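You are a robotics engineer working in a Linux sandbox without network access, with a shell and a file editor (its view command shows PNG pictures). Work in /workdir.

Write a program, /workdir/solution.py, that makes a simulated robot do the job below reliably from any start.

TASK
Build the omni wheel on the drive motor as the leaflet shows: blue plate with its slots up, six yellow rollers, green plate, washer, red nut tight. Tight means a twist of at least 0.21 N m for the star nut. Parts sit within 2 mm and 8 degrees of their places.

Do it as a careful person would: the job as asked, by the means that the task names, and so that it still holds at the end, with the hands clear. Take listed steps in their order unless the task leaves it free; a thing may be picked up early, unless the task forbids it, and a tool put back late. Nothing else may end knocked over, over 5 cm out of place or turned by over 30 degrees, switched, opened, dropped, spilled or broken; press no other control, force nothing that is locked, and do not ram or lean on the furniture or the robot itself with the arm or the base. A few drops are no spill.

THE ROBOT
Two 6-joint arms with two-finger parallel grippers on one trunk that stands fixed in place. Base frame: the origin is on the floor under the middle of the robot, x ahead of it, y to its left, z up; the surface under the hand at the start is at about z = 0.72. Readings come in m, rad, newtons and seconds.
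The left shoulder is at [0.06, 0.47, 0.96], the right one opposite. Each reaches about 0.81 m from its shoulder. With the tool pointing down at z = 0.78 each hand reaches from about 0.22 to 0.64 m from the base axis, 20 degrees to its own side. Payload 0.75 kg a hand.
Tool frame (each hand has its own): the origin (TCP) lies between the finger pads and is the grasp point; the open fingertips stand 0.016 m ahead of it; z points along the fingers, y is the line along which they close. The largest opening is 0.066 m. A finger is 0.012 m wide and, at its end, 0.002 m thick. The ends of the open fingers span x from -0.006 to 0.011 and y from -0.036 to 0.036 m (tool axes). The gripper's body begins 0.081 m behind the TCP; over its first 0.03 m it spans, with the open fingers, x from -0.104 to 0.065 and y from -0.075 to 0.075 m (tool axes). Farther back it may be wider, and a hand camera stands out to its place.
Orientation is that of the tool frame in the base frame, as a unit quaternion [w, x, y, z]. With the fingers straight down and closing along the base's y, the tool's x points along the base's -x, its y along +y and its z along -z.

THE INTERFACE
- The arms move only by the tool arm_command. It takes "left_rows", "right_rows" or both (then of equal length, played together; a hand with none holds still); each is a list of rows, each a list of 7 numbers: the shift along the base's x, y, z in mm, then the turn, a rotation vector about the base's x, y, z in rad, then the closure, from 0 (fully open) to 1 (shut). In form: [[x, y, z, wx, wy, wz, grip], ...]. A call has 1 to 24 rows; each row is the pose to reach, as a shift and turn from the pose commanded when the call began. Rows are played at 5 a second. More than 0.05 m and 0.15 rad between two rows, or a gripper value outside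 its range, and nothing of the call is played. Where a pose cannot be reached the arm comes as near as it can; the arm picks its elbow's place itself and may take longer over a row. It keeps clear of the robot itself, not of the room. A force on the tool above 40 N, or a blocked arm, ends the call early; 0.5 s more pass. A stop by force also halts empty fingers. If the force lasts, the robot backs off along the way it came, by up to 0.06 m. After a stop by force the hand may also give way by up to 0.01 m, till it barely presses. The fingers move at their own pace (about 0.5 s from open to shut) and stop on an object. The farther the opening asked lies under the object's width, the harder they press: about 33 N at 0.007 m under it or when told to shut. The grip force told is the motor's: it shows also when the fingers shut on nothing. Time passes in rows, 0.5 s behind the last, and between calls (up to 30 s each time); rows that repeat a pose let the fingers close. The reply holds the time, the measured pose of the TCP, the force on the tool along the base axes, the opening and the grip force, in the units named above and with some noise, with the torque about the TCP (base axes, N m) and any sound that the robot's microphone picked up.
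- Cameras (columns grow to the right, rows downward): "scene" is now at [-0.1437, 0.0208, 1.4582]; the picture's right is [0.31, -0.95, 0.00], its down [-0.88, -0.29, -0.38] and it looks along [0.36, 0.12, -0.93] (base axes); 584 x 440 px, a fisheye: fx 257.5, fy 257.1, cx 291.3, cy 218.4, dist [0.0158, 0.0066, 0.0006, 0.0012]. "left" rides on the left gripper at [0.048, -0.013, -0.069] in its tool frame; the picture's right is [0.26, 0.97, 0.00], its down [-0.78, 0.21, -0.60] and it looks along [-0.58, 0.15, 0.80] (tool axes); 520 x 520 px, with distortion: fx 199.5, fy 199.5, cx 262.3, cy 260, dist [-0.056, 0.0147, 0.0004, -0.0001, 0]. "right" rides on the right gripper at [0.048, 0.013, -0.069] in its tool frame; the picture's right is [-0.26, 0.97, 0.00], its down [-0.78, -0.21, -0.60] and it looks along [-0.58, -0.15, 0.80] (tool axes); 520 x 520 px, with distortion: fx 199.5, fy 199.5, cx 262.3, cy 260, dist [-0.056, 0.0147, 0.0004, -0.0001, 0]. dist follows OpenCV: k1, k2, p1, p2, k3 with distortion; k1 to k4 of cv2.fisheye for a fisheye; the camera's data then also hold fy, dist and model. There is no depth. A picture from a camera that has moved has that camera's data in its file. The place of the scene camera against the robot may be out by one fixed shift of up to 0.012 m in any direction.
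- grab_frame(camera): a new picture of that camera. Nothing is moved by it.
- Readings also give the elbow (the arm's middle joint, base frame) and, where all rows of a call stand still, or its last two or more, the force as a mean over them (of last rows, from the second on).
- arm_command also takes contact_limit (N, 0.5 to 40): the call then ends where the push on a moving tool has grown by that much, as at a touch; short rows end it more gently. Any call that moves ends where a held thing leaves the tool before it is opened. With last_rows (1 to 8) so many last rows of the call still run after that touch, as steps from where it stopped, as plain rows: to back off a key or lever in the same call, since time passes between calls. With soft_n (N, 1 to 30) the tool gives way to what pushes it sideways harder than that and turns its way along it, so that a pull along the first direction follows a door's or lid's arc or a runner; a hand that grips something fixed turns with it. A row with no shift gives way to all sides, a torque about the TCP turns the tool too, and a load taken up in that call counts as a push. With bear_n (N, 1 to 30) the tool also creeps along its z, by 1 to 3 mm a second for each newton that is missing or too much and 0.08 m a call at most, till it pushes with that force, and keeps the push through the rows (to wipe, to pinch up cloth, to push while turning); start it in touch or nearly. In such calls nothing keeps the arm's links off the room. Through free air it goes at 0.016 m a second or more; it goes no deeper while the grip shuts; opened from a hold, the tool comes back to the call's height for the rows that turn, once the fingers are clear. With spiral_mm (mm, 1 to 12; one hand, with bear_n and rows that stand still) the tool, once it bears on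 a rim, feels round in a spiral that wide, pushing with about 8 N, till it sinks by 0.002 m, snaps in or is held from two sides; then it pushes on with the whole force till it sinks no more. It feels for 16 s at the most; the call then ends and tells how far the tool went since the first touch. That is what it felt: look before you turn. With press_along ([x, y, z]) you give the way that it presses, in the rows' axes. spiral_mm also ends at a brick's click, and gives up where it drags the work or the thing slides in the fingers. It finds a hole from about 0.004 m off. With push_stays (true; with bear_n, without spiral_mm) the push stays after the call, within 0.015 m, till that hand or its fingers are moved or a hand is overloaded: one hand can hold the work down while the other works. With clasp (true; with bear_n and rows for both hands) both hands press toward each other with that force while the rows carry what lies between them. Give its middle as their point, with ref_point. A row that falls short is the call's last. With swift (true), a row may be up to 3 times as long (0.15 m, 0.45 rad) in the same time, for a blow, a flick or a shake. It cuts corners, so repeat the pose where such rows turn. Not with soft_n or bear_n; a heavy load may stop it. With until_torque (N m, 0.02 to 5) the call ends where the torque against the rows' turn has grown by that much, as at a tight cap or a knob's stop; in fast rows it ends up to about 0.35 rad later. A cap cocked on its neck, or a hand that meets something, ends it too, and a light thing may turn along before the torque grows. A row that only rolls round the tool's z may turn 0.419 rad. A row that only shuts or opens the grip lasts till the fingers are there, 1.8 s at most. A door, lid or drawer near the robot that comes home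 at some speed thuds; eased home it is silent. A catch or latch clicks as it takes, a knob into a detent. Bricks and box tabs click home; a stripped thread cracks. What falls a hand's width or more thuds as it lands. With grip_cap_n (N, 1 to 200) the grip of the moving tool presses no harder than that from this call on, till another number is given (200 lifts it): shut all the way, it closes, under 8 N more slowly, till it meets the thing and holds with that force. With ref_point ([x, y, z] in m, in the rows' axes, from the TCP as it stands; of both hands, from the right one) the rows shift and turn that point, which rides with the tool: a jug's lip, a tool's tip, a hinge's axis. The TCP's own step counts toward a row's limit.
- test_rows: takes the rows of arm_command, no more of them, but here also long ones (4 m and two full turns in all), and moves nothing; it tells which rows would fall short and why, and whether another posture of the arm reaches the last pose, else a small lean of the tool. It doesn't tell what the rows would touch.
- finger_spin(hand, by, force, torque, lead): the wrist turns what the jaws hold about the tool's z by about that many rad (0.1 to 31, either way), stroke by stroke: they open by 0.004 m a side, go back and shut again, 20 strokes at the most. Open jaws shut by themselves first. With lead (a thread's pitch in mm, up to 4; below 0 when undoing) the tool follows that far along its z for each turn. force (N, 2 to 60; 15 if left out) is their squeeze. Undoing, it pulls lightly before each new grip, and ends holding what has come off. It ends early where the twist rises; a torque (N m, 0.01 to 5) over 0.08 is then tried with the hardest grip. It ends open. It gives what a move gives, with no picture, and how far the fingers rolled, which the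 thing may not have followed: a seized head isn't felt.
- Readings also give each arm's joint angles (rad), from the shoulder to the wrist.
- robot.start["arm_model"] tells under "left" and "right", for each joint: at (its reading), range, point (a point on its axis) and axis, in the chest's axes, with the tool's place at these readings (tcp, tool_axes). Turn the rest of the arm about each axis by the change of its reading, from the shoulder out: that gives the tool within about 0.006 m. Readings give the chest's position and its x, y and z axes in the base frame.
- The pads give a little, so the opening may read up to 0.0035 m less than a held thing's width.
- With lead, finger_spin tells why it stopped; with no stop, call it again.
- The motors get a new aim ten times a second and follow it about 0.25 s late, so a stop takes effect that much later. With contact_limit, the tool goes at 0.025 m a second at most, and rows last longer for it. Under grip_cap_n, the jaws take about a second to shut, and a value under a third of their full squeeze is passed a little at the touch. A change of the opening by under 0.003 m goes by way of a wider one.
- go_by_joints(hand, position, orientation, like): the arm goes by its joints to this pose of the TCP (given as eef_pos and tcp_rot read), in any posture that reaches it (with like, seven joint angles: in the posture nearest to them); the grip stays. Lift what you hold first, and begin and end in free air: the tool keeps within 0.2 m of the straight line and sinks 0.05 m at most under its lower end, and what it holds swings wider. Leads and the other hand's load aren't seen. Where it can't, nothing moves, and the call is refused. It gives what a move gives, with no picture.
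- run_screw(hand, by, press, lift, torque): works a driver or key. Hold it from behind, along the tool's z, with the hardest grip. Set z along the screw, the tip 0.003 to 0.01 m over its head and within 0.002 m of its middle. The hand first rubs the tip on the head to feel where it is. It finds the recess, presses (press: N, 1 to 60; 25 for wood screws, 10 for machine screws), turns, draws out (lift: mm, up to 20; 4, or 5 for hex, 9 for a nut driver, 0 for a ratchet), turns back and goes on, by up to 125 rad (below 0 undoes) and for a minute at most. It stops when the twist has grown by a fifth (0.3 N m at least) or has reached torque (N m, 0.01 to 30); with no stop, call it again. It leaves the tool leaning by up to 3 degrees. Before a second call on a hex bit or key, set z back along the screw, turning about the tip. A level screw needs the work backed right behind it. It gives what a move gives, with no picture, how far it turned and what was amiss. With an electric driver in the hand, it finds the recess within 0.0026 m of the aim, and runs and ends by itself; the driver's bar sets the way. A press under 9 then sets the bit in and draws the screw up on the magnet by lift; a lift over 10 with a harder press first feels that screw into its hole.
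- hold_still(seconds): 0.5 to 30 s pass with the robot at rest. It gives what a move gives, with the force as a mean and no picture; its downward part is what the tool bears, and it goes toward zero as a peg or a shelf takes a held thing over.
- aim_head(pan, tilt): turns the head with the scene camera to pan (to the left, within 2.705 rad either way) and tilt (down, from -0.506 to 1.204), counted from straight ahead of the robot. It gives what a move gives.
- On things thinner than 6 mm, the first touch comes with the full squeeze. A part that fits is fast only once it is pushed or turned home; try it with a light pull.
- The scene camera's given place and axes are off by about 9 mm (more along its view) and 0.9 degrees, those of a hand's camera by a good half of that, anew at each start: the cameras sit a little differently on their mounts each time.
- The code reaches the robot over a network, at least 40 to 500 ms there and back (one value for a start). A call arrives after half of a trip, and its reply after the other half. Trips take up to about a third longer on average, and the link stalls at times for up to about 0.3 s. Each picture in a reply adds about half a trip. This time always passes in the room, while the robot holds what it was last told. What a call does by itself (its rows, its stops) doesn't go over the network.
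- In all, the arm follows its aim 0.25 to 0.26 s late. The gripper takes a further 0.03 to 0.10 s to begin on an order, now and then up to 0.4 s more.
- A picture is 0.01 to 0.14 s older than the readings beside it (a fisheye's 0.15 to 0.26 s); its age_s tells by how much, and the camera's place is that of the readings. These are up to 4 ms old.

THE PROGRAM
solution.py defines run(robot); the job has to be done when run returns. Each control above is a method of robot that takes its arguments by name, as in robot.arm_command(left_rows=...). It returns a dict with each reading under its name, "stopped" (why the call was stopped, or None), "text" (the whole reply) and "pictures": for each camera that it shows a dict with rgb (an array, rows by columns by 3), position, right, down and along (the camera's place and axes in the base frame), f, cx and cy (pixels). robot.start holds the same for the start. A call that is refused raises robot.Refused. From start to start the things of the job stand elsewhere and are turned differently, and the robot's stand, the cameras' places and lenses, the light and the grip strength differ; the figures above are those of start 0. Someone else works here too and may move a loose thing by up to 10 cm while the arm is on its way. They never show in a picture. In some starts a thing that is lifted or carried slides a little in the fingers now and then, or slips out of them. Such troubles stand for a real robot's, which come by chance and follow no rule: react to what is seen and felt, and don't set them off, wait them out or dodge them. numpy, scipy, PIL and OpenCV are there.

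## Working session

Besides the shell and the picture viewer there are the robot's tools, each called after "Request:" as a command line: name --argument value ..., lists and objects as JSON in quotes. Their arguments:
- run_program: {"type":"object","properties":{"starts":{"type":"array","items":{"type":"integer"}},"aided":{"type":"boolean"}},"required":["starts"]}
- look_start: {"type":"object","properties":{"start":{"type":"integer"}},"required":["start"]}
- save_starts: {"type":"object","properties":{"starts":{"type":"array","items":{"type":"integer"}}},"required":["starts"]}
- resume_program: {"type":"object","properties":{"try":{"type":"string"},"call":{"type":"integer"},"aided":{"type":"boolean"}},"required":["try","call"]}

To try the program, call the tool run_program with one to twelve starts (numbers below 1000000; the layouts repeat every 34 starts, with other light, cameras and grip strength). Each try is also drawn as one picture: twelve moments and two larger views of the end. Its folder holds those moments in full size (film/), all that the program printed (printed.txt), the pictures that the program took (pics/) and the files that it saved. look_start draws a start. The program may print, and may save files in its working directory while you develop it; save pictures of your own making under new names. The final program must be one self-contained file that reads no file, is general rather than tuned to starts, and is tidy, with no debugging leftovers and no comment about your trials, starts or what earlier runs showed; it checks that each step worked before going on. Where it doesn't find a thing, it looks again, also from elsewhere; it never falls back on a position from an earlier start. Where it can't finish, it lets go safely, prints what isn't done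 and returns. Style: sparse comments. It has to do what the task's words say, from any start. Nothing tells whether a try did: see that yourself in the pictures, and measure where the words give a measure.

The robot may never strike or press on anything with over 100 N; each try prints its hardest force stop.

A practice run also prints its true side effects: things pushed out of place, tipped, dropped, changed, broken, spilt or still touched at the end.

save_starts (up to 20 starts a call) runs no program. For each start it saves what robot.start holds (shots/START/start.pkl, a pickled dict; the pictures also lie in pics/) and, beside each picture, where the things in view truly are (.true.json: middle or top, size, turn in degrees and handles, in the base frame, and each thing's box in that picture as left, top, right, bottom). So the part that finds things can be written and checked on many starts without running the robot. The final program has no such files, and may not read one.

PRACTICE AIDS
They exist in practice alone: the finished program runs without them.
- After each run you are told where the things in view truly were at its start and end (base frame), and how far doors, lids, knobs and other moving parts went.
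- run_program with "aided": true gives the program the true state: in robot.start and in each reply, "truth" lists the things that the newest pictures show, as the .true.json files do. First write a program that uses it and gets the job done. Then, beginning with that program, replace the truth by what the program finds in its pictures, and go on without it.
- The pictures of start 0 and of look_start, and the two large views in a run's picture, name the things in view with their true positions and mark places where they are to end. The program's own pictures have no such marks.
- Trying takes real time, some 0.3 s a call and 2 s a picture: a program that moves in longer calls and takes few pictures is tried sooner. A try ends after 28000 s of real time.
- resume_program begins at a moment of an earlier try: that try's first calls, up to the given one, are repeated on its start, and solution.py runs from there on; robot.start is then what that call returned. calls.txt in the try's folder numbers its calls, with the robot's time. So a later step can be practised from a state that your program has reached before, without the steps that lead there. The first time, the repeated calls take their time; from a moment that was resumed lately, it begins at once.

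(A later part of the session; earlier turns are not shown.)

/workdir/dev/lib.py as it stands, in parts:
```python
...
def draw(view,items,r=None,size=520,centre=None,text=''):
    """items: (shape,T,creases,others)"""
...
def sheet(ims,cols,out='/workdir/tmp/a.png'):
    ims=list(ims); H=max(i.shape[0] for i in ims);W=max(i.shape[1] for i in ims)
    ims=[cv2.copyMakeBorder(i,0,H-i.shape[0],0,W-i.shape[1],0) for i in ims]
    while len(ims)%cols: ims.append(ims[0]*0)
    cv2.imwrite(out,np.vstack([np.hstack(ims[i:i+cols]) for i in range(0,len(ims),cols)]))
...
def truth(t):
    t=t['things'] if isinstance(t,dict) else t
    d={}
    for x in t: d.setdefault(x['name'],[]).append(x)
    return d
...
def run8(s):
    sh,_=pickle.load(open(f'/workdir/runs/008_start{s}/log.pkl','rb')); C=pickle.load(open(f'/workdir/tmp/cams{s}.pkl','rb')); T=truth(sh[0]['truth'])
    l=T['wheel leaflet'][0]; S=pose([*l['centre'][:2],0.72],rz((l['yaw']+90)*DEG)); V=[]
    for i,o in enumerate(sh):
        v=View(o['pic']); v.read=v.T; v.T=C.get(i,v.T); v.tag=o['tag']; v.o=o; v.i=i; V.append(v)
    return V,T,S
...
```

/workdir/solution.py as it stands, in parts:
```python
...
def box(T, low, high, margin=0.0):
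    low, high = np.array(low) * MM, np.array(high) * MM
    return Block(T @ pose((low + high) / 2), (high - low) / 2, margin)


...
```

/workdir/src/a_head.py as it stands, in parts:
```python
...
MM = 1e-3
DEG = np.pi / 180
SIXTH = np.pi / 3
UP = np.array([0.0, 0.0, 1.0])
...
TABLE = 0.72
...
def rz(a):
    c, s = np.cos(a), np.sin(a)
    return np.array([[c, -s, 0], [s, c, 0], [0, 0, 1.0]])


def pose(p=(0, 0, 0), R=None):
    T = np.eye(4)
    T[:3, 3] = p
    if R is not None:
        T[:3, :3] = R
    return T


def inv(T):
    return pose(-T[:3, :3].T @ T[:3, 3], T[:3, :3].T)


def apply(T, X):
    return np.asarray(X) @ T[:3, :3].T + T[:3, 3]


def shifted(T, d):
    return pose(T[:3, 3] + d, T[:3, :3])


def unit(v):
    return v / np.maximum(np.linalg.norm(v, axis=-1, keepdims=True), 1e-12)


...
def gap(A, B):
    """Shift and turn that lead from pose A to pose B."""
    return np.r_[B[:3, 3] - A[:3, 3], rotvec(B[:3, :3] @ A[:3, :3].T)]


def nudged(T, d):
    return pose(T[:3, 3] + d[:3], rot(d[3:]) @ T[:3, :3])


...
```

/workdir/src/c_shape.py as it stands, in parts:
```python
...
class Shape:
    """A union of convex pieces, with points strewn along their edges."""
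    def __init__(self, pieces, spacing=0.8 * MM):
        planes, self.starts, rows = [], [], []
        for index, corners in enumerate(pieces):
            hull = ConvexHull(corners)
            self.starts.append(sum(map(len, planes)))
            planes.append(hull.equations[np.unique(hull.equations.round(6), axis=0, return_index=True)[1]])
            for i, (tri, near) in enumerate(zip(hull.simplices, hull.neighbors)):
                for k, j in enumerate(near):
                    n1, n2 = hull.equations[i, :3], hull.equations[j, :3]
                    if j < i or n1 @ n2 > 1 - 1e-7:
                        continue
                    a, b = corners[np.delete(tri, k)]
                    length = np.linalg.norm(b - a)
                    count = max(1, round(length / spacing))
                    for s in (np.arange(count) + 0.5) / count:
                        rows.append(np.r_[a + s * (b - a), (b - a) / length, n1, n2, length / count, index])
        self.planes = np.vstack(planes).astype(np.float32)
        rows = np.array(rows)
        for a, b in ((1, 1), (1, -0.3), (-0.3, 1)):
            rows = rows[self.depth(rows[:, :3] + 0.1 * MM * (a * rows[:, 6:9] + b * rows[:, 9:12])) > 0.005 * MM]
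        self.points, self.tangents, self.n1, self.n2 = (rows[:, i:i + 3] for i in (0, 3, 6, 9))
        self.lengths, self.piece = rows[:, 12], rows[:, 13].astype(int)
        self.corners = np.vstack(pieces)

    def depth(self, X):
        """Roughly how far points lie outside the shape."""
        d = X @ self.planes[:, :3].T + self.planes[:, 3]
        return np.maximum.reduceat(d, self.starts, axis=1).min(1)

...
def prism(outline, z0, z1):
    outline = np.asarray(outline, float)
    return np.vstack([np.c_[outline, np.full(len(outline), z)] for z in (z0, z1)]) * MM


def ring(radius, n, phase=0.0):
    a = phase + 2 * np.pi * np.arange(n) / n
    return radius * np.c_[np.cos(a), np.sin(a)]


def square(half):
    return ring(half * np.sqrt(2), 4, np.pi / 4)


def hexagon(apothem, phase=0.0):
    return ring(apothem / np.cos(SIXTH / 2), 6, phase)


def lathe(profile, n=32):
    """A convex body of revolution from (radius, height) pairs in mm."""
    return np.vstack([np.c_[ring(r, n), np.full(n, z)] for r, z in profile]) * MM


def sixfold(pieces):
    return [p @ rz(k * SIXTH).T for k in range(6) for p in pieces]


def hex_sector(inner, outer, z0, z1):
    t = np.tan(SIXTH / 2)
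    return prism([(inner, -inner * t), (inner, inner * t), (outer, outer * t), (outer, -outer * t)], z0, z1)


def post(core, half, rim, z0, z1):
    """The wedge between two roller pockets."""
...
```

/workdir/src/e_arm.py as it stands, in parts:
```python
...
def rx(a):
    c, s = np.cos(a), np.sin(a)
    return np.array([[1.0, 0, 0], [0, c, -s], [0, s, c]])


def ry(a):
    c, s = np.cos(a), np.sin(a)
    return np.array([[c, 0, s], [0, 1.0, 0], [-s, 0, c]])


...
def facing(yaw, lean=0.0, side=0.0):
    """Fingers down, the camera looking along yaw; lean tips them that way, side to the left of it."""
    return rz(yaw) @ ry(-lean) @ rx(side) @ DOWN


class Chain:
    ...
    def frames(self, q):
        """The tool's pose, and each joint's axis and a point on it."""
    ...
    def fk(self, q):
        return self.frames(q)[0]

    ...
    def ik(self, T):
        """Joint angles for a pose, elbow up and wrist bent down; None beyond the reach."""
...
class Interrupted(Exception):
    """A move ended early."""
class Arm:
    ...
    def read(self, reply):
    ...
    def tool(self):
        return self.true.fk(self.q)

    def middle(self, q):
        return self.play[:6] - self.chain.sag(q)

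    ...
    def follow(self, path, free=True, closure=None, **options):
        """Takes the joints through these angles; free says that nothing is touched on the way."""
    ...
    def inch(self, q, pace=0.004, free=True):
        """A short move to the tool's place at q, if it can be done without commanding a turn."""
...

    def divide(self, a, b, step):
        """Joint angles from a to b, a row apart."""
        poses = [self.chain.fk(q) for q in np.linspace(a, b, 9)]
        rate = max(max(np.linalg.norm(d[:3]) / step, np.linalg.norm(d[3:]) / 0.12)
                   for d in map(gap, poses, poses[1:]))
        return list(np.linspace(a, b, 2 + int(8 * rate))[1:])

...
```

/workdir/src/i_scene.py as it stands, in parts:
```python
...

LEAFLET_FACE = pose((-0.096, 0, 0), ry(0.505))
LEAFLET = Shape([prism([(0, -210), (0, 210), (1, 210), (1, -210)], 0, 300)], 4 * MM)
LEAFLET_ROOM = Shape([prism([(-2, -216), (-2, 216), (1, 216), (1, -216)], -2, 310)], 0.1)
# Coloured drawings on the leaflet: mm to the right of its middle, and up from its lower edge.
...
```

View /workdir/start0/pics/000_scene.png

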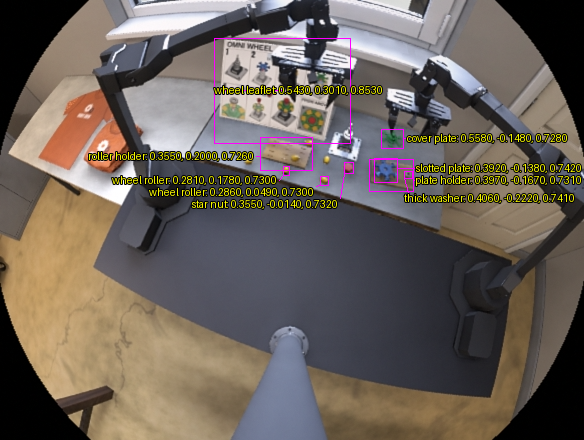

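```bash
cd /workdir; cat dev/exp008.py | head -80; cat > tmp/t.py <<'E'
exec(open('dev/lib.py').read())
def L(*a): pass
for s in (5,7,20,28):
    V,T,S=run8(s)
    print(s,[(v.i,v.tag) for v in V])
E
python3 tmp/t.py
```

```text
def main(robot):
    T=truth(robot.start['truth']); A=Arm(robot,'right'); B=Arm(robot,'left'); rng=np.random.default_rng(1)
    for a in (A,B):
        a.jump(a.chain.fk(a.q+[0,-0.15,0.12,0,0.03,0])); a.swing(a.chain.ik(pose([0.27,a.chain.shoulder[1],1.0],facing(0))))
    robot.aim_head(pan=0,tilt=0.9); r=robot.grab_frame(camera='scene'); T=truth(r['truth']); _SHOTS.append(dict(cam='scene',tag='scene',pic=r['pictures']['scene'],truth=r['truth']))
    l=T['wheel leaflet'][0]; S=pose([*l['centre'][:2],0.72],rz((l['yaw']+90)*DEG)); M=S@pose([-0.085,-0.287,0])
    blocks=room_blocks(S)+[drum(M,20,0,130,0.025),box(S,(-900,-900,-100),(900,900,30),0.015)]
    for b in blocks[:3]: b.margin+=0.012
    tool=hand_points(0.066)
    def go(a,G):
        q=a.chain.ik(G)
        if a.chain.ease(q)<0 or clearance(arm_points(a.chain,q,tool),blocks)<0: return False
        w=route(a.chain,a.q,q,tool,blocks)
        if w is None: L('no route'); return False
        P=[];p=a.q
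        for x in w: P+=a.divide(p,x,0.035) if np.abs(p-x).max()>1e-3 else []; p=x
        a.follow(P,rest=False); return True
    def views(a,name,p,specs):
        az=heading(p-a.chain.shoulder); n=0
        for roll,lean,side,d,off in specs:
            for k in range(12):
                R=facing(az,lean+0.08*(k//2),side*(1-k/14))@rz(roll); G=pose(p-R@[off,0,d+0.008*(k%2)+0.003*k],R)
                if go(a,G): shot(robot,a,name); n+=1; break
        L(name,a.name,n,a.reply['clock'])
    a=A; P=np.array([0.35,-0.15,0.92]); go(a,pose(P,facing(heading(P-a.chain.shoulder),0.35))); q0=a.sent.copy(); D=[]
    def rec(mode,rows): a.send(rows); D.append(np.r_[mode,a.reply['clock'],rows[-1],a.q])
    sg=np.array([1,1,-1,1,1,1.]); w=np.array([6,12,9,13,4,4])*1e-3
    x=q0+sg*0.03; rec(-1,[x]*4)
    for mode,st in enumerate((1.3e-3,4e-3,12e-3)):
        for i in range(12): x=x+sg*st*(1+0.3*rng.uniform(-1,1,6)); rec(mode,[x]*3)
    for i in range(4): rec(3,[x]*3)
    rec(-1,a.divide(x,q0,0.03)+[q0])
    for mode,n in((4,1),(5,6)):
        for i in range(12):
            s=(-1)**i; e=q0+s*(w+0.005)*sg; rec(mode,list(np.linspace(a.sent,e,n+1)[1:])+[e]*4)
    np.save('D.npy',np.array(D))
    go(a,pose([0.33,-0.3,0.83],facing(0.5,0.0)))
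    for o in(0.066,0.05,0.036,0.022,0.01,0.0): a.jaws(o); a.send([a.sent]*3); shot(robot,a,'fing')
    a.jaws(0.066)
    sp=[(0,0.0,0,0.07,0.0),(0,0.45,0,0.07,0.0),(1.2,0.15,0.2,0.07,0.01),(-1.4,0.15,-0.2,0.07,0.01),(0.2,-0.4,0,0.07,0.02)]
    for name in('slotted plate','thick washer','cover plate','star nut'):
        p=np.array(T[name][0]['centre']); views(A,name,p,sp[:3] if name[0:2]=='sl' else sp)
    ms=[(0,0.3,0,0.07,0.0),(0,0.7,0,0.06,0.0),(1.2,0.4,0.2,0.07,0.01),(-1.4,0.4,-0.2,0.07,0.01),(0.,0.8,0.4,0.06,0.02),(0.,0.8,-0.4,0.06,0.02)]
    views(A,'motor',M[:3,3]+[0,0,0.11],ms)
    R=sorted((np.array(t['centre']) for t in T['wheel roller']),key=lambda p:p[1])
    views(A,'wheel roller',R[0],sp)
    go(A,pose([0.27,-0.47,1.0],facing(0)))
    views(B,'motor',M[:3,3]+[0,0,0.11],ms)
    for p in R[-2:]: views(B,'wheel roller',p,sp[:4])
    views(B,'slotted plate',np.array(T['slotted plate'][0]['centre']),sp[:3])
    go(B,pose([0.33,0.3,0.83],facing(-0.5,0.0)))
    for o in(0.066,0.04,0.02,0.0): B.jaws(o); B.send([B.sent]*3); shot(robot,B,'fing')
5 [(0, 'scene'), (1, 'fing'), (2, 'fing'), (3, 'fing'), (4, 'fing'), (5, 'fing'), (6, 'fing'), (7, 'slotted plate'), (8, 'slotted plate'), (9, 'slotted plate'), (10, 'thick washer'), (11, 'thick washer'), (12, 'thick washer'), (13, 'thick washer'), (14, 'cover plate'), (15, 'cover plate'), (16, 'cover plate'), (17, 'cover plate'), (18, 'star nut'), (19, 'star nut'), (20, 'motor'), (21, 'motor'), (22, 'motor'), (23, 'motor'), (24, 'motor'), (25, 'motor'), (26, 'wheel roller'), (27, 'wheel roller'), (28, 'wheel roller'), (29, 'wheel roller'), (30, 'motor'), (31, 'motor'), (32, 'motor'), (33, 'motor'), (34, 'motor'), (35, 'motor'), (36, 'wheel roller'), (37, 'wheel roller'), (38, 'wheel roller'), (39, 'wheel roller'), (40, 'wheel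 roller'), (41, 'wheel roller'), (42, 'slotted plate'), (43, 'slotted plate'), (44, 'fing'), (45, 'fing'), (46, 'fing'), (47, 'fing')]
7 [(0, 'scene'), (1, 'fing'), (2, 'fing'), (3, 'fing'), (4, 'fing'), (5, 'fing'), (6, 'fing'), (7, 'slotted plate'), (8, 'slotted plate'), (9, 'thick washer'), (10, 'thick washer'), (11, 'thick washer'), (12, 'thick washer'), (13, 'cover plate'), (14, 'cover plate'), (15, 'cover plate'), (16, 'star nut'), (17, 'star nut'), (18, 'star nut'), (19, 'star nut'), (20, 'motor'), (21, 'motor'), (22, 'motor'), (23, 'motor'), (24, 'motor'), (25, 'motor'), (26, 'wheel roller'), (27, 'wheel roller'), (28, 'wheel roller'), (29, 'wheel roller'), (30, 'motor'), (31, 'motor'), (32, 'motor'), (33, 'motor'), (34, 'motor'), (35, 'motor'), (36, 'wheel roller'), (37, 'wheel roller'), (38, 'wheel roller'), (39, 'wheel roller'), (40, 'wheel roller'), (41, 'wheel roller'), (42, 'slotted plate'), (43, 'slotted plate'), (44, 'slotted plate'), (45, 'fing'), (46, 'fing'), (47, 'fing'), (48, 'fing')]
20 [(0, 'scene'), (1, 'fing'), (2, 'fing'), (3, 'fing'), (4, 'fing'), (5, 'fing'), (6, 'fing'), (7, 'slotted plate'), (8, 'slotted plate'), (9, 'slotted plate'), (10, 'thick washer'), (11, 'thick washer'), (12, 'thick washer'), (13, 'thick washer'), (14, 'cover plate'), (15, 'cover plate'), (16, 'cover plate'), (17, 'cover plate'), (18, 'star nut'), (19, 'star nut'), (20, 'star nut'), (21, 'star nut'), (22, 'star nut'), (23, 'motor'), (24, 'motor'), (25, 'motor'), (26, 'motor'), (27, 'motor'), (28, 'motor'), (29, 'wheel roller'), (30, 'wheel roller'), (31, 'wheel roller'), (32, 'wheel roller'), (33, 'wheel roller'), (34, 'motor'), (35, 'motor'), (36, 'motor'), (37, 'motor'), (38, 'motor'), (39, 'motor'), (40, 'wheel roller'), (41, 'wheel roller'), (42, 'wheel roller'),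 (43, 'wheel roller'), (44, 'wheel roller'), (45, 'wheel roller'), (46, 'slotted plate'), (47, 'slotted plate'), (48, 'fing'), (49, 'fing'), (50, 'fing'), (51, 'fing')]
28 [(0, 'scene'), (1, 'fing'), (2, 'fing'), (3, 'fing'), (4, 'fing'), (5, 'fing'), (6, 'fing'), (7, 'slotted plate'), (8, 'slotted plate'), (9, 'thick washer'), (10, 'thick washer'), (11, 'thick washer'), (12, 'thick washer'), (13, 'cover plate'), (14, 'cover plate'), (15, 'cover plate'), (16, 'cover plate'), (17, 'star nut'), (18, 'star nut'), (19, 'star nut'), (20, 'star nut'), (21, 'motor'), (22, 'motor'), (23, 'motor'), (24, 'motor'), (25, 'motor'), (26, 'motor'), (27, 'wheel roller'), (28, 'wheel roller'), (29, 'wheel roller'), (30, 'wheel roller'), (31, 'wheel roller'), (32, 'motor'), (33, 'motor'), (34, 'motor'), (35, 'motor'), (36, 'motor'), (37, 'motor'), (38, 'wheel roller'), (39, 'wheel roller')]
```

```bash
cd /workdir; cat > tmp/t.py <<'E'
exec(open('dev/lib.py').read())
def L(*a): pass
V,T,S=run8(5)
ims=[np.clip(V[i].rgb,0,255).astype(np.uint8)[:,:,::-1].copy() for i in (7,11,14,21,26,37)]
sheet(ims,3)
E
python3 tmp/t.py
```

```text
(no output)
```

View /workdir/tmp/a.png

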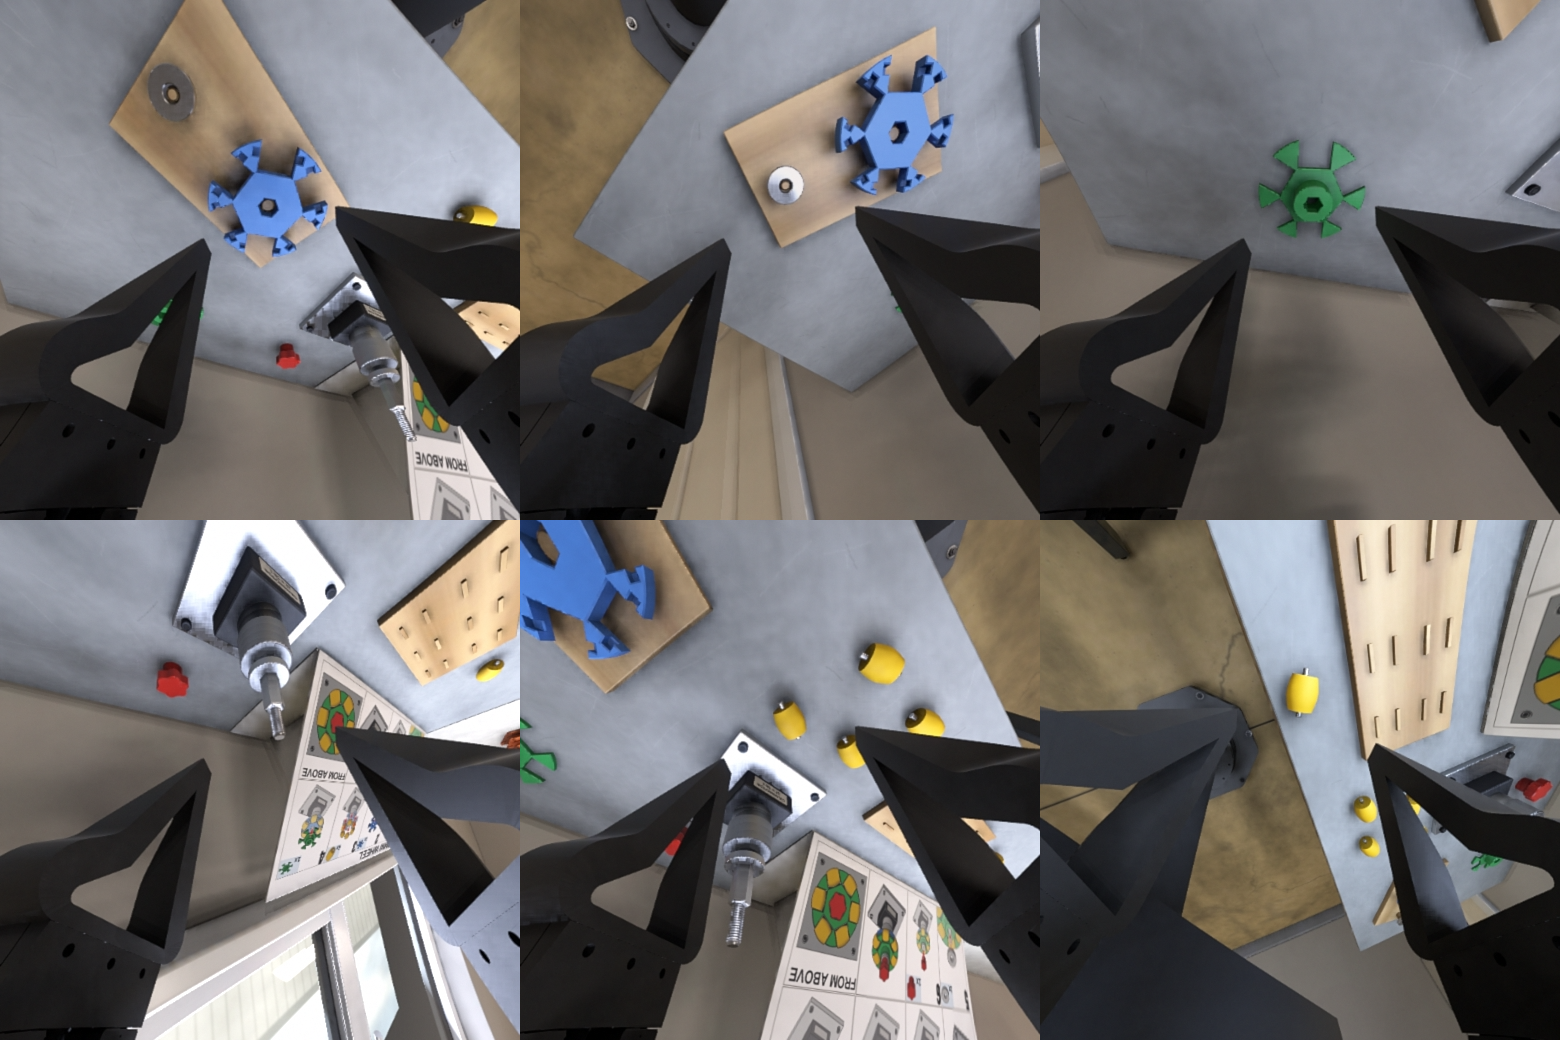

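```bash
cd /workdir; head -8 runs/008_start5/calls.txt | cut -c1-200; grep -n grab runs/008_start5/calls.txt | head -3 | cut -c1-200; ls runs/008_start5/pics | head -8; cat > tmp/t.py <<'E'
exec(open('dev/lib.py').read())
def L(*a): pass
V,T,S=run8(5)
print([(round(v.o['opening'],4)) for v in V if v.tag=='fing'])
print(pickle.load(open('shots/0/start.pkl','rb'))['arm_model']['right']['range'])
for s in range(34):
    t=truth(json.load(open(f'shots/{s}/pics/000_scene.true.json')))
    print(s,{k[:5]+k[-3:]:len(v) for k,v in t.items() if len(v)!=1 and k!='wheel roller'},len(t.get('wheel roller',[])),len(t),np.round(t['wheel leaflet'][0]['centre'][:2],2) if 'wheel leaflet' in t else None,end=' | ')
E
python3 tmp/t.py
```

```text
1 1.0 s go_by_joints
2 3.7 s arm_command
3 4.8 s go_by_joints
4 8.1 s arm_command
5 9.5 s aim_head
6 9.7 s grab_frame
7 13.7 s arm_command
8 15.3 s arm_command
6:6 9.7 s grab_frame
77:77 128.3 s grab_frame
80:80 131.2 s grab_frame
000_left.json
000_left.png
000_right.json
000_right.png
000_scene.json
000_scene.png
007_scene.json
007_scene.png
[0.0661, 0.0501, 0.036, 0.0221, 0.0101, 0.0, 0.0661, 0.0401, 0.0202, 0.0]
[[-3.05433, 3.05433], [-1.81514, 1.22173], [0.0, 0.0], [0.03491, 3.10669], [-3.05433, 3.05433], [-1.8326, 2.19911], [-3.05433, 3.05433]]
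0 {} 6 8 [0.54 0.3 ] | 1 {} 6 8 [0.59 0.31] | 2 {} 5 8 [0.54 0.36] | 3 {} 4 8 [0.54 0.56] | 4 {} 6 8 [0.49 0.16] | 5 {} 6 8 [0.59 0.31] | 6 {} 6 8 [0.53 0.36] | 7 {} 5 8 [0.54 0.26] | 8 {} 5 8 [0.59 0.22] | 9 {} 6 7 None | 10 {} 6 8 [0.54 0.26] | 11 {} 6 8 [0.54 0.25] | 12 {} 6 8 [0.52 0.24] | 13 {} 6 8 [0.59 0.16] | 14 {} 6 8 [0.53 0.24] | 15 {} 6 8 [0.52 0.15] | 16 {} 6 8 [0.59 0.16] | 17 {} 4 8 [0.54 0.17] | 18 {} 6 8 [0.54 0.3 ] | 19 {} 6 8 [0.63 0.19] | 20 {} 6 8 [0.58 0.31] | 21 {} 6 8 [0.54 0.25] | 22 {} 6 8 [0.55 0.35] | 23 {} 6 8 [0.53 0.36] | 24 {} 6 8 [0.58 0.34] | 25 {} 6 8 [0.54 0.25] | 26 {} 6 8 [0.52 0.46] | 27 {} 6 8 [0.59 0.26] | 28 {} 5 8 [0.54 0.26] | 29 {} 6 8 [0.54 0.2 ] | 30 {} 6 7 None | 31 {} 6 8 [0.54 0.26] | 32 {} 6 8 [0.54 0.2 ] | 33 {} 5 8 [0.54 0.16] | 
```

```bash
cd /workdir; cp -r src tmp/src_v0; python3 - <<'E'
import re
p='src/c_shape.py'; s=open(p).read()
s=s.replace("""        self.corners = np.vstack(pieces)
""","""        self.size = np.linalg.norm(np.vstack(pieces), axis=1).max()
""")
s=s.replace('''def ring(radius''','''def box(low, high):
    return prism([(x, y) for x in (low[0], high[0]) for y in (low[1], high[1])], low[2], high[2])


def ring(radius''')
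open(p,'w').write(s)

p='src/e_arm.py'; s=open(p).read()
# facing etc. stay; add straight moves
s=s.replace('''    def divide(self, a, b, step):''','''    def angles(self, T):
        q = self.true.ik(T)
        if self.chain.ease(q) < -0.1:
            raise Interrupted("out of reach")
        return q

    def glide(self, T, pace=0.012, free=True):
        """Takes the tool straight to its true pose T."""
        now = self.tool()
        d = gap(now, T)
        n = 1 + int(max(np.linalg.norm(d[:3]) / pace, np.linalg.norm(d[3:]) / 0.06))
        self.follow([self.angles(nudged(now, d * (i + 1) / n)) for i in range(n)], free)

    def trim(self, T, within=0.3 * MM):
        for _ in range(4):
            d = gap(self.tool() @ pose(TIP), T @ pose(TIP))
            if np.linalg.norm(d[:3]) < within and np.linalg.norm(d[3:]) < 0.012:
                return
            self.inch(self.angles(T))

    def divide(self, a, b, step):''')
open(p,'w').write(s)
E
cat > src/f_parts.py <<'E'
# ---------------------------------------------------------------- the parts (sizes in mm)

# The middle of the fingers' end edges in the tool's frame, and half their length.
TIP, TIP_HALF = np.array([3.6, 0, 16.16]) * MM, 4.85 * MM
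LEANS = np.array([-15, 0, 8, 16, 23, 29, 35, 40]) * DEG


def finger_section(h):
    """Corners of a finger h mm above its end; y counts outward from where it grips."""
    return [[x, y, 16.16 - h] for x in (-1.24 - 0.363 * h, 8.43 + 0.198 * h) for y in (0.1 * h, 1.62 + 0.451 * h)]


def finger_pieces():
    base = [[x, y, z] for x, z in ((-20, -72), (20, -72), (-26, -55), (27.5, -55), (27.5, -48), (19.5, -38), (-21, -38))
            for y in (0.1 * (16 - z), 28)]
    return [np.array(finger_section(0) + finger_section(66)) * MM, np.array(base) * MM]


def fingers(opening):
    """Both fingers as one shape, and which of its points are fit to measure by."""
    one = [piece + [0, opening / 2, 0] for piece in finger_pieces()]
    shape = Shape(one + [piece * [1, -1, 1] for piece in one], 1.2 * MM)
    return shape, shape.points[:, 2] > np.where(shape.points[:, 0] > 0, -0.008, -0.033)


class Grip:
    """A way to hold a part; T is the tool's pose in the part's frame.

    The fingers' lowest corner is at the height low, and their ends lie by ahead beyond the part's middle."""

    def __init__(self, yaw, lean, ahead, low, width, opening, final=True):
        R = facing(yaw, lean)
        tip = rz(yaw) @ [ahead * MM, 0, low * MM + TIP_HALF * abs(np.sin(lean))]
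        self.T = pose(tip - R @ TIP, R)
        self.width, self.opening, self.final = width * MM, opening * MM, final


class Kind:
    """A kind of part. Its origin lies `rest` above what it stands on; it looks the same every `period`."""

    def __init__(self, name, colour, pieces, rest, radius, height, period, grips=(), spacing=0.8):
        self.name, self.colour, self.period, self.grips = name, colour, period, grips
        self.shape = Shape(pieces, spacing * MM)
        self.rest, self.radius, self.height = rest * MM, radius * MM, height * MM
        self.twins = [pose(R=rz(a)) for a in np.arange(0, 6.28, period or 15 * DEG)]
        self.turns = np.arange(0, period - 0.01, period / 12) if period else (0.0,)


def motor_pieces():
    shaft = np.vstack([prism(hexagon(5.95), 80.15, 104), prism(hexagon(5), 104.9, 104.9)])
    bolts = [prism(ring(3.87, 12) + at, 6.45, 10.9) for at in square(41.4)]
    return [prism(square(50), 0, 6.3), prism(square(1) * [25.7, 25.2], 6.45, 28.5),
            lathe([(17.1, 28.5), (17.1, 42)]), lathe([(18.4, 42), (18.4, 67.9)]), lathe([(13.9, 75.1), (13.9, 80)]),
            shaft, lathe([(3.8, 104.9), (3.8, 123.8), (2.8, 124.8)], 16)] + bolts


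def nut_pieces():
    a = np.linspace(-0.5, 0.5, 11) * SIXTH
    side, top = (np.vstack([(r + 1.5 * np.cos(6 * a))[:, None] * np.c_[np.cos(a), np.sin(a)], [0, 0]])
                 for r in (14.8, 13.8))
    return sixfold([np.vstack([prism(side, 14.8, 24), prism(top, 25, 25)])]) + [lathe([(9.8, 0), (9.8, 15.8)], 24)]


def washer_pieces():
    inner, outer = ring(4.6, 24), ring(12.5, 24)
    return [prism([inner[k - 1], inner[k], outer[k - 1], outer[k]], 0, 5) for k in range(24)]


MOTOR = Kind("motor", None, motor_pieces(), 0, 70, 125, None, spacing=1.2)
BLUE = Kind("blue plate", "blue", sixfold([hex_sector(6.6, 22.56, -8.85, 0), post(22.56, 11.9, 42.5, -8.85, 0)]),
            8.85, 42.5, 9, SIXTH, [Grip(90 * DEG, a, 5.5 * np.tan(a), -7.3, 45.1, 56) for a in LEANS])
GREEN = Kind("green plate", "green", [prism(hexagon(22.69, SIXTH / 2), 0, 3.5), lathe([(12.2, 0), (12.2, 16)], 24)]
             + sixfold([post(22.69, 11.8, 42.5, 0, 3.5)]), 0, 42.5, 16, SIXTH,
             [Grip(yaw * DEG, a, 4 * np.tan(a), 6, 24.4, 36) for a in LEANS for yaw in (0, 20, 40)])
ROLLER = Kind("roller", "yellow", [lathe([(10.5 - 2.3 * s * s, 11.18 * s) for s in np.linspace(-1, 1, 9)])
                                   @ ry(np.pi / 2).T], 10.5, 15.5, 21, np.pi,
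              [Grip(90 * DEG, 0, 0, 3.3, 22.4, 30)] + [Grip(0, a, 5 * np.tan(a), -4, 21, 31, False) for a in LEANS[1::2]])
ROLLER.twins = [T @ pose(R=rx(a)) for T in ROLLER.twins for a in np.arange(0, 6.28, 7.5 * DEG)]
WASHER = Kind("washer", None, washer_pieces(), 0, 12.5, 5, None,
              [Grip(0, a, np.clip(8 * a, -1.8, 1.8), 0.7, 25, 35) for a in LEANS])
NUT = Kind("nut", "red", nut_pieces(), 0, 16.3, 25, SIXTH, [Grip(0, a, 5 * np.tan(a), 15, 27.5, 41) for a in LEANS])

COLLAR_TOP, HEX_TOP, SHAFT_TOP = 80 * MM, 105 * MM, 125 * MM
POCKET, AXLE_DEPTH = 34 * MM, 2.5 * MM


E
cat > src/g_room.py <<'E'
# ---------------------------------------------------------------- keeping clear

def lattice(xs, ys, zs, pad):
    return np.array([[x, y, z, pad] for x in xs for y in ys for z in zs]) * MM


def finger_points():
    rows = [lattice([25], [8, 26], [-51], 4)]
    for h in (0, 2, 4, 7, 10, 14, 18, 23, 29, 36, 44, 54, 66, 78):
        (x0, y0, z), *_, (x1, y1, _) = finger_section(min(h, 60))
        rows.append(lattice(np.linspace(x0, x1, 5), np.linspace(y0, y1, 2 + h // 20), [16.16 - h], 0.05 * h))
    return np.vstack(rows)


# Rows of x, y, z and a radius, in the tool's frame.
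FINGER = finger_points()
GRIPPER = np.vstack([lattice([-16, 16], np.linspace(-69, 69, 11), [-82, -102], 15),
                     lattice([-40, -60], [-15, 15], [-110, -125], 15),
                     lattice([-80], [-16, 0, 16], [-87, -125], 15),
                     lattice([-98], [-16, 0, 16], [-96, -112], 15),
                     lattice([35, 56], [-13, 13], [-72, -85], 17),
                     lattice([0], [0], [-125, -150, -175, -200], 45)])

LEAFLET_FACE = pose((-0.096, 0, 0), ry(0.505))
# Wall, window sill and leaflet, from the place on the table under the leaflet's middle.
FURNITURE = Shape([box((98, -1500, -500), (600, 1500, 1500)), box((38, -570, 255), (300, 1500, 330)),
                   apply(LEAFLET_FACE, box((-3, -214, -20), (200, 214, 306)))], 1.0)
SLAB = Shape([box((-2000, -2000, -300), (2000, 2000, 0))], 1.0)
CRUISE = 30 * MM


def hand_points(opening, kind=None, T=None):
    """The hand as points, with a part of some kind held at pose T."""
    one = FINGER + [0, opening / 2, 0, 0]
    load = apply(T, kind.shape.points[::len(kind.shape.points) // 70]) if kind else np.zeros((0, 3))
    return np.vstack([GRIPPER, one, one * [1, -1, 1, 1], np.c_[load, np.zeros(len(load))]])


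def arm_points(chain, q, hand):
    T, _, joints = chain.frames(q)
    fore = np.c_[np.linspace(joints[2], joints[3], 8), np.full(8, 0.04)]
    return np.vstack([np.c_[apply(T, hand[:, :3]), hand[:, 3]], fore])


def clearance(points, obstacles):
    """How far the points stay from the obstacles, pairs of shape and pose; 30 mm is as good as more."""
    rows = points.reshape(-1, 4)
    room = np.full(len(rows), 0.03)
    for shape, T in obstacles:
        near = np.linalg.norm(rows[:, :3] - T[:3, 3], axis=1) - rows[:, 3] < shape.size + 0.03
        if near.any():
            room[near] = np.minimum(room[near], shape.depth(apply(inv(T), rows[near, :3])) - rows[near, 3])
    return room.reshape(points.shape[:-1]).min(-1)


def route(chain, q0, q1, hand, obstacles, room=0.014):
    """Joint angles to pass on a clear way from q0 to q1, or None."""
    obstacles = obstacles + [(SLAB, pose(UP * (TABLE + CRUISE)))]
    ends = [(points, clearance(points, obstacles)) for points in (arm_points(chain, q, hand) for q in (q0, q1))]

    def drawn_back(q, back, up):
        T = chain.fk(q)
        inward = unit((chain.shoulder - T[:3, 3]) * [1, 1, 0])
        return chain.ik(shifted(T, up * UP + back * inward))

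    def clear(a, b):
        n = 2 + int(np.abs(b - a) @ [60, 60, 40, 20, 20, 10])
        points = np.array([arm_points(chain, q, hand) for q in np.linspace(a, b, n)])
        # Close to either end the way may be as narrow as it is there.
        need = room
        for end, slack in ends:
            away = np.linalg.norm(points[:, :, :3] - end[:, :3], axis=-1).max(1)
            need = np.minimum(need, min(slack, room) - 0.001 + 0.1 * away)
        return (clearance(points, obstacles) >= need).all()

    offs = [(0, 0), (0, 0.03), (0.03, 0.05), (0.0, 0.08), (0.06, 0.08), (0.05, 0.14), (0.12, 0.06), (0.12, 0.14),
            (0.2, 0.17)]
    stops = []
    for q in (q0, q1):
        near = [(np.hypot(*off), drawn_back(q, *off) if any(off) else q) for off in offs]
        stops.append([(cost, s) for cost, s in near if cost == 0 or chain.ease(s) > -0.05 and clear(q, s)])
    for _, a, b in sorted(((c0 + c1, a, b) for c0, a in stops[0] for c1, b in stops[1]), key=lambda w: w[0]):
        if clear(a, b):
            return [a, b, q1]
    return None


def easiest(arm, poses, hand, obstacles, rise=0.0, most_lean=43 * DEG):
    """The strain and the index of the least awkward of some poses of the tool, each reached from above."""
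    ranked = []
    for i, T in enumerate(poses):
        lean = np.arccos(np.clip(-T[2, 2], -1, 1))
        if lean < most_lean:
            qs = [arm.true.ik(shifted(T, s * rise * UP)) for s in ((0, 0.15, 0.45, 1) if rise else (0,))]
            ease = min(map(arm.chain.ease, qs))
            if ease > 0.08:
                ranked.append((2 * lean ** 2 + 0.25 / ease, i, qs))
    best = (np.inf, None)
    for strain, i, qs in sorted(ranked):
        if strain >= best[0]:
            break
        points = np.array([arm_points(arm.true, q, hand) for q in qs])
        # Boards and things not yet seen are lower than this.
        body = (points[0, :len(GRIPPER)] @ [0, 0, 1, -1]).min() - TABLE - 0.018
        room = min(clearance(points, obstacles).min(), body)
        if room > 0.3 * MM and points[0, :, 2].min() > TABLE - 0.5 * MM:
            best = min(best, (strain + 0.003 / (room + 0.001), i))
    return best


E
python3 - <<'E'
p='/workdir/src/i_scene.py'; s=open(p).read()
s=s.replace("LEAFLET_FACE = pose((-0.096, 0, 0), ry(0.505))\n","")
s=s.replace("LEAFLET = Shape([prism([(0, -210), (0, 210), (1, 210), (1, -210)], 0, 300)], 4 * MM)","LEAFLET = Shape([box((0, -210, 0), (1, 210, 300))], 4 * MM)")
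s=s.replace("LEAFLET_ROOM = Shape([prism([(-2, -216), (-2, 216), (1, 216), (1, -216)], -2, 310)], 0.1)","LEAFLET_ROOM = Shape([box((-2, -216, -2), (1, 216, 310))], 0.1)")
open(p,'w').write(s)
E
cat > tmp/t.py <<'E'
exec(open('dev/lib.py').read())
def L(*a): pass
ims=[]
for s in (5,7,20,28):
    V,T,S=run8(s); w=np.array(T['thick washer'][0]['centre'])
    for v in V:
        if v.tag in('thick washer',):
            ims.append(draw(v,[(WASHER.shape,inv(v.T)@pose(w-[0,0,0.0025]),True)],r=36,size=300,text=f'{s} {v.i}'))
sheet(ims,5)
E
python3 tmp/t.py
```

```text
(no output)
```

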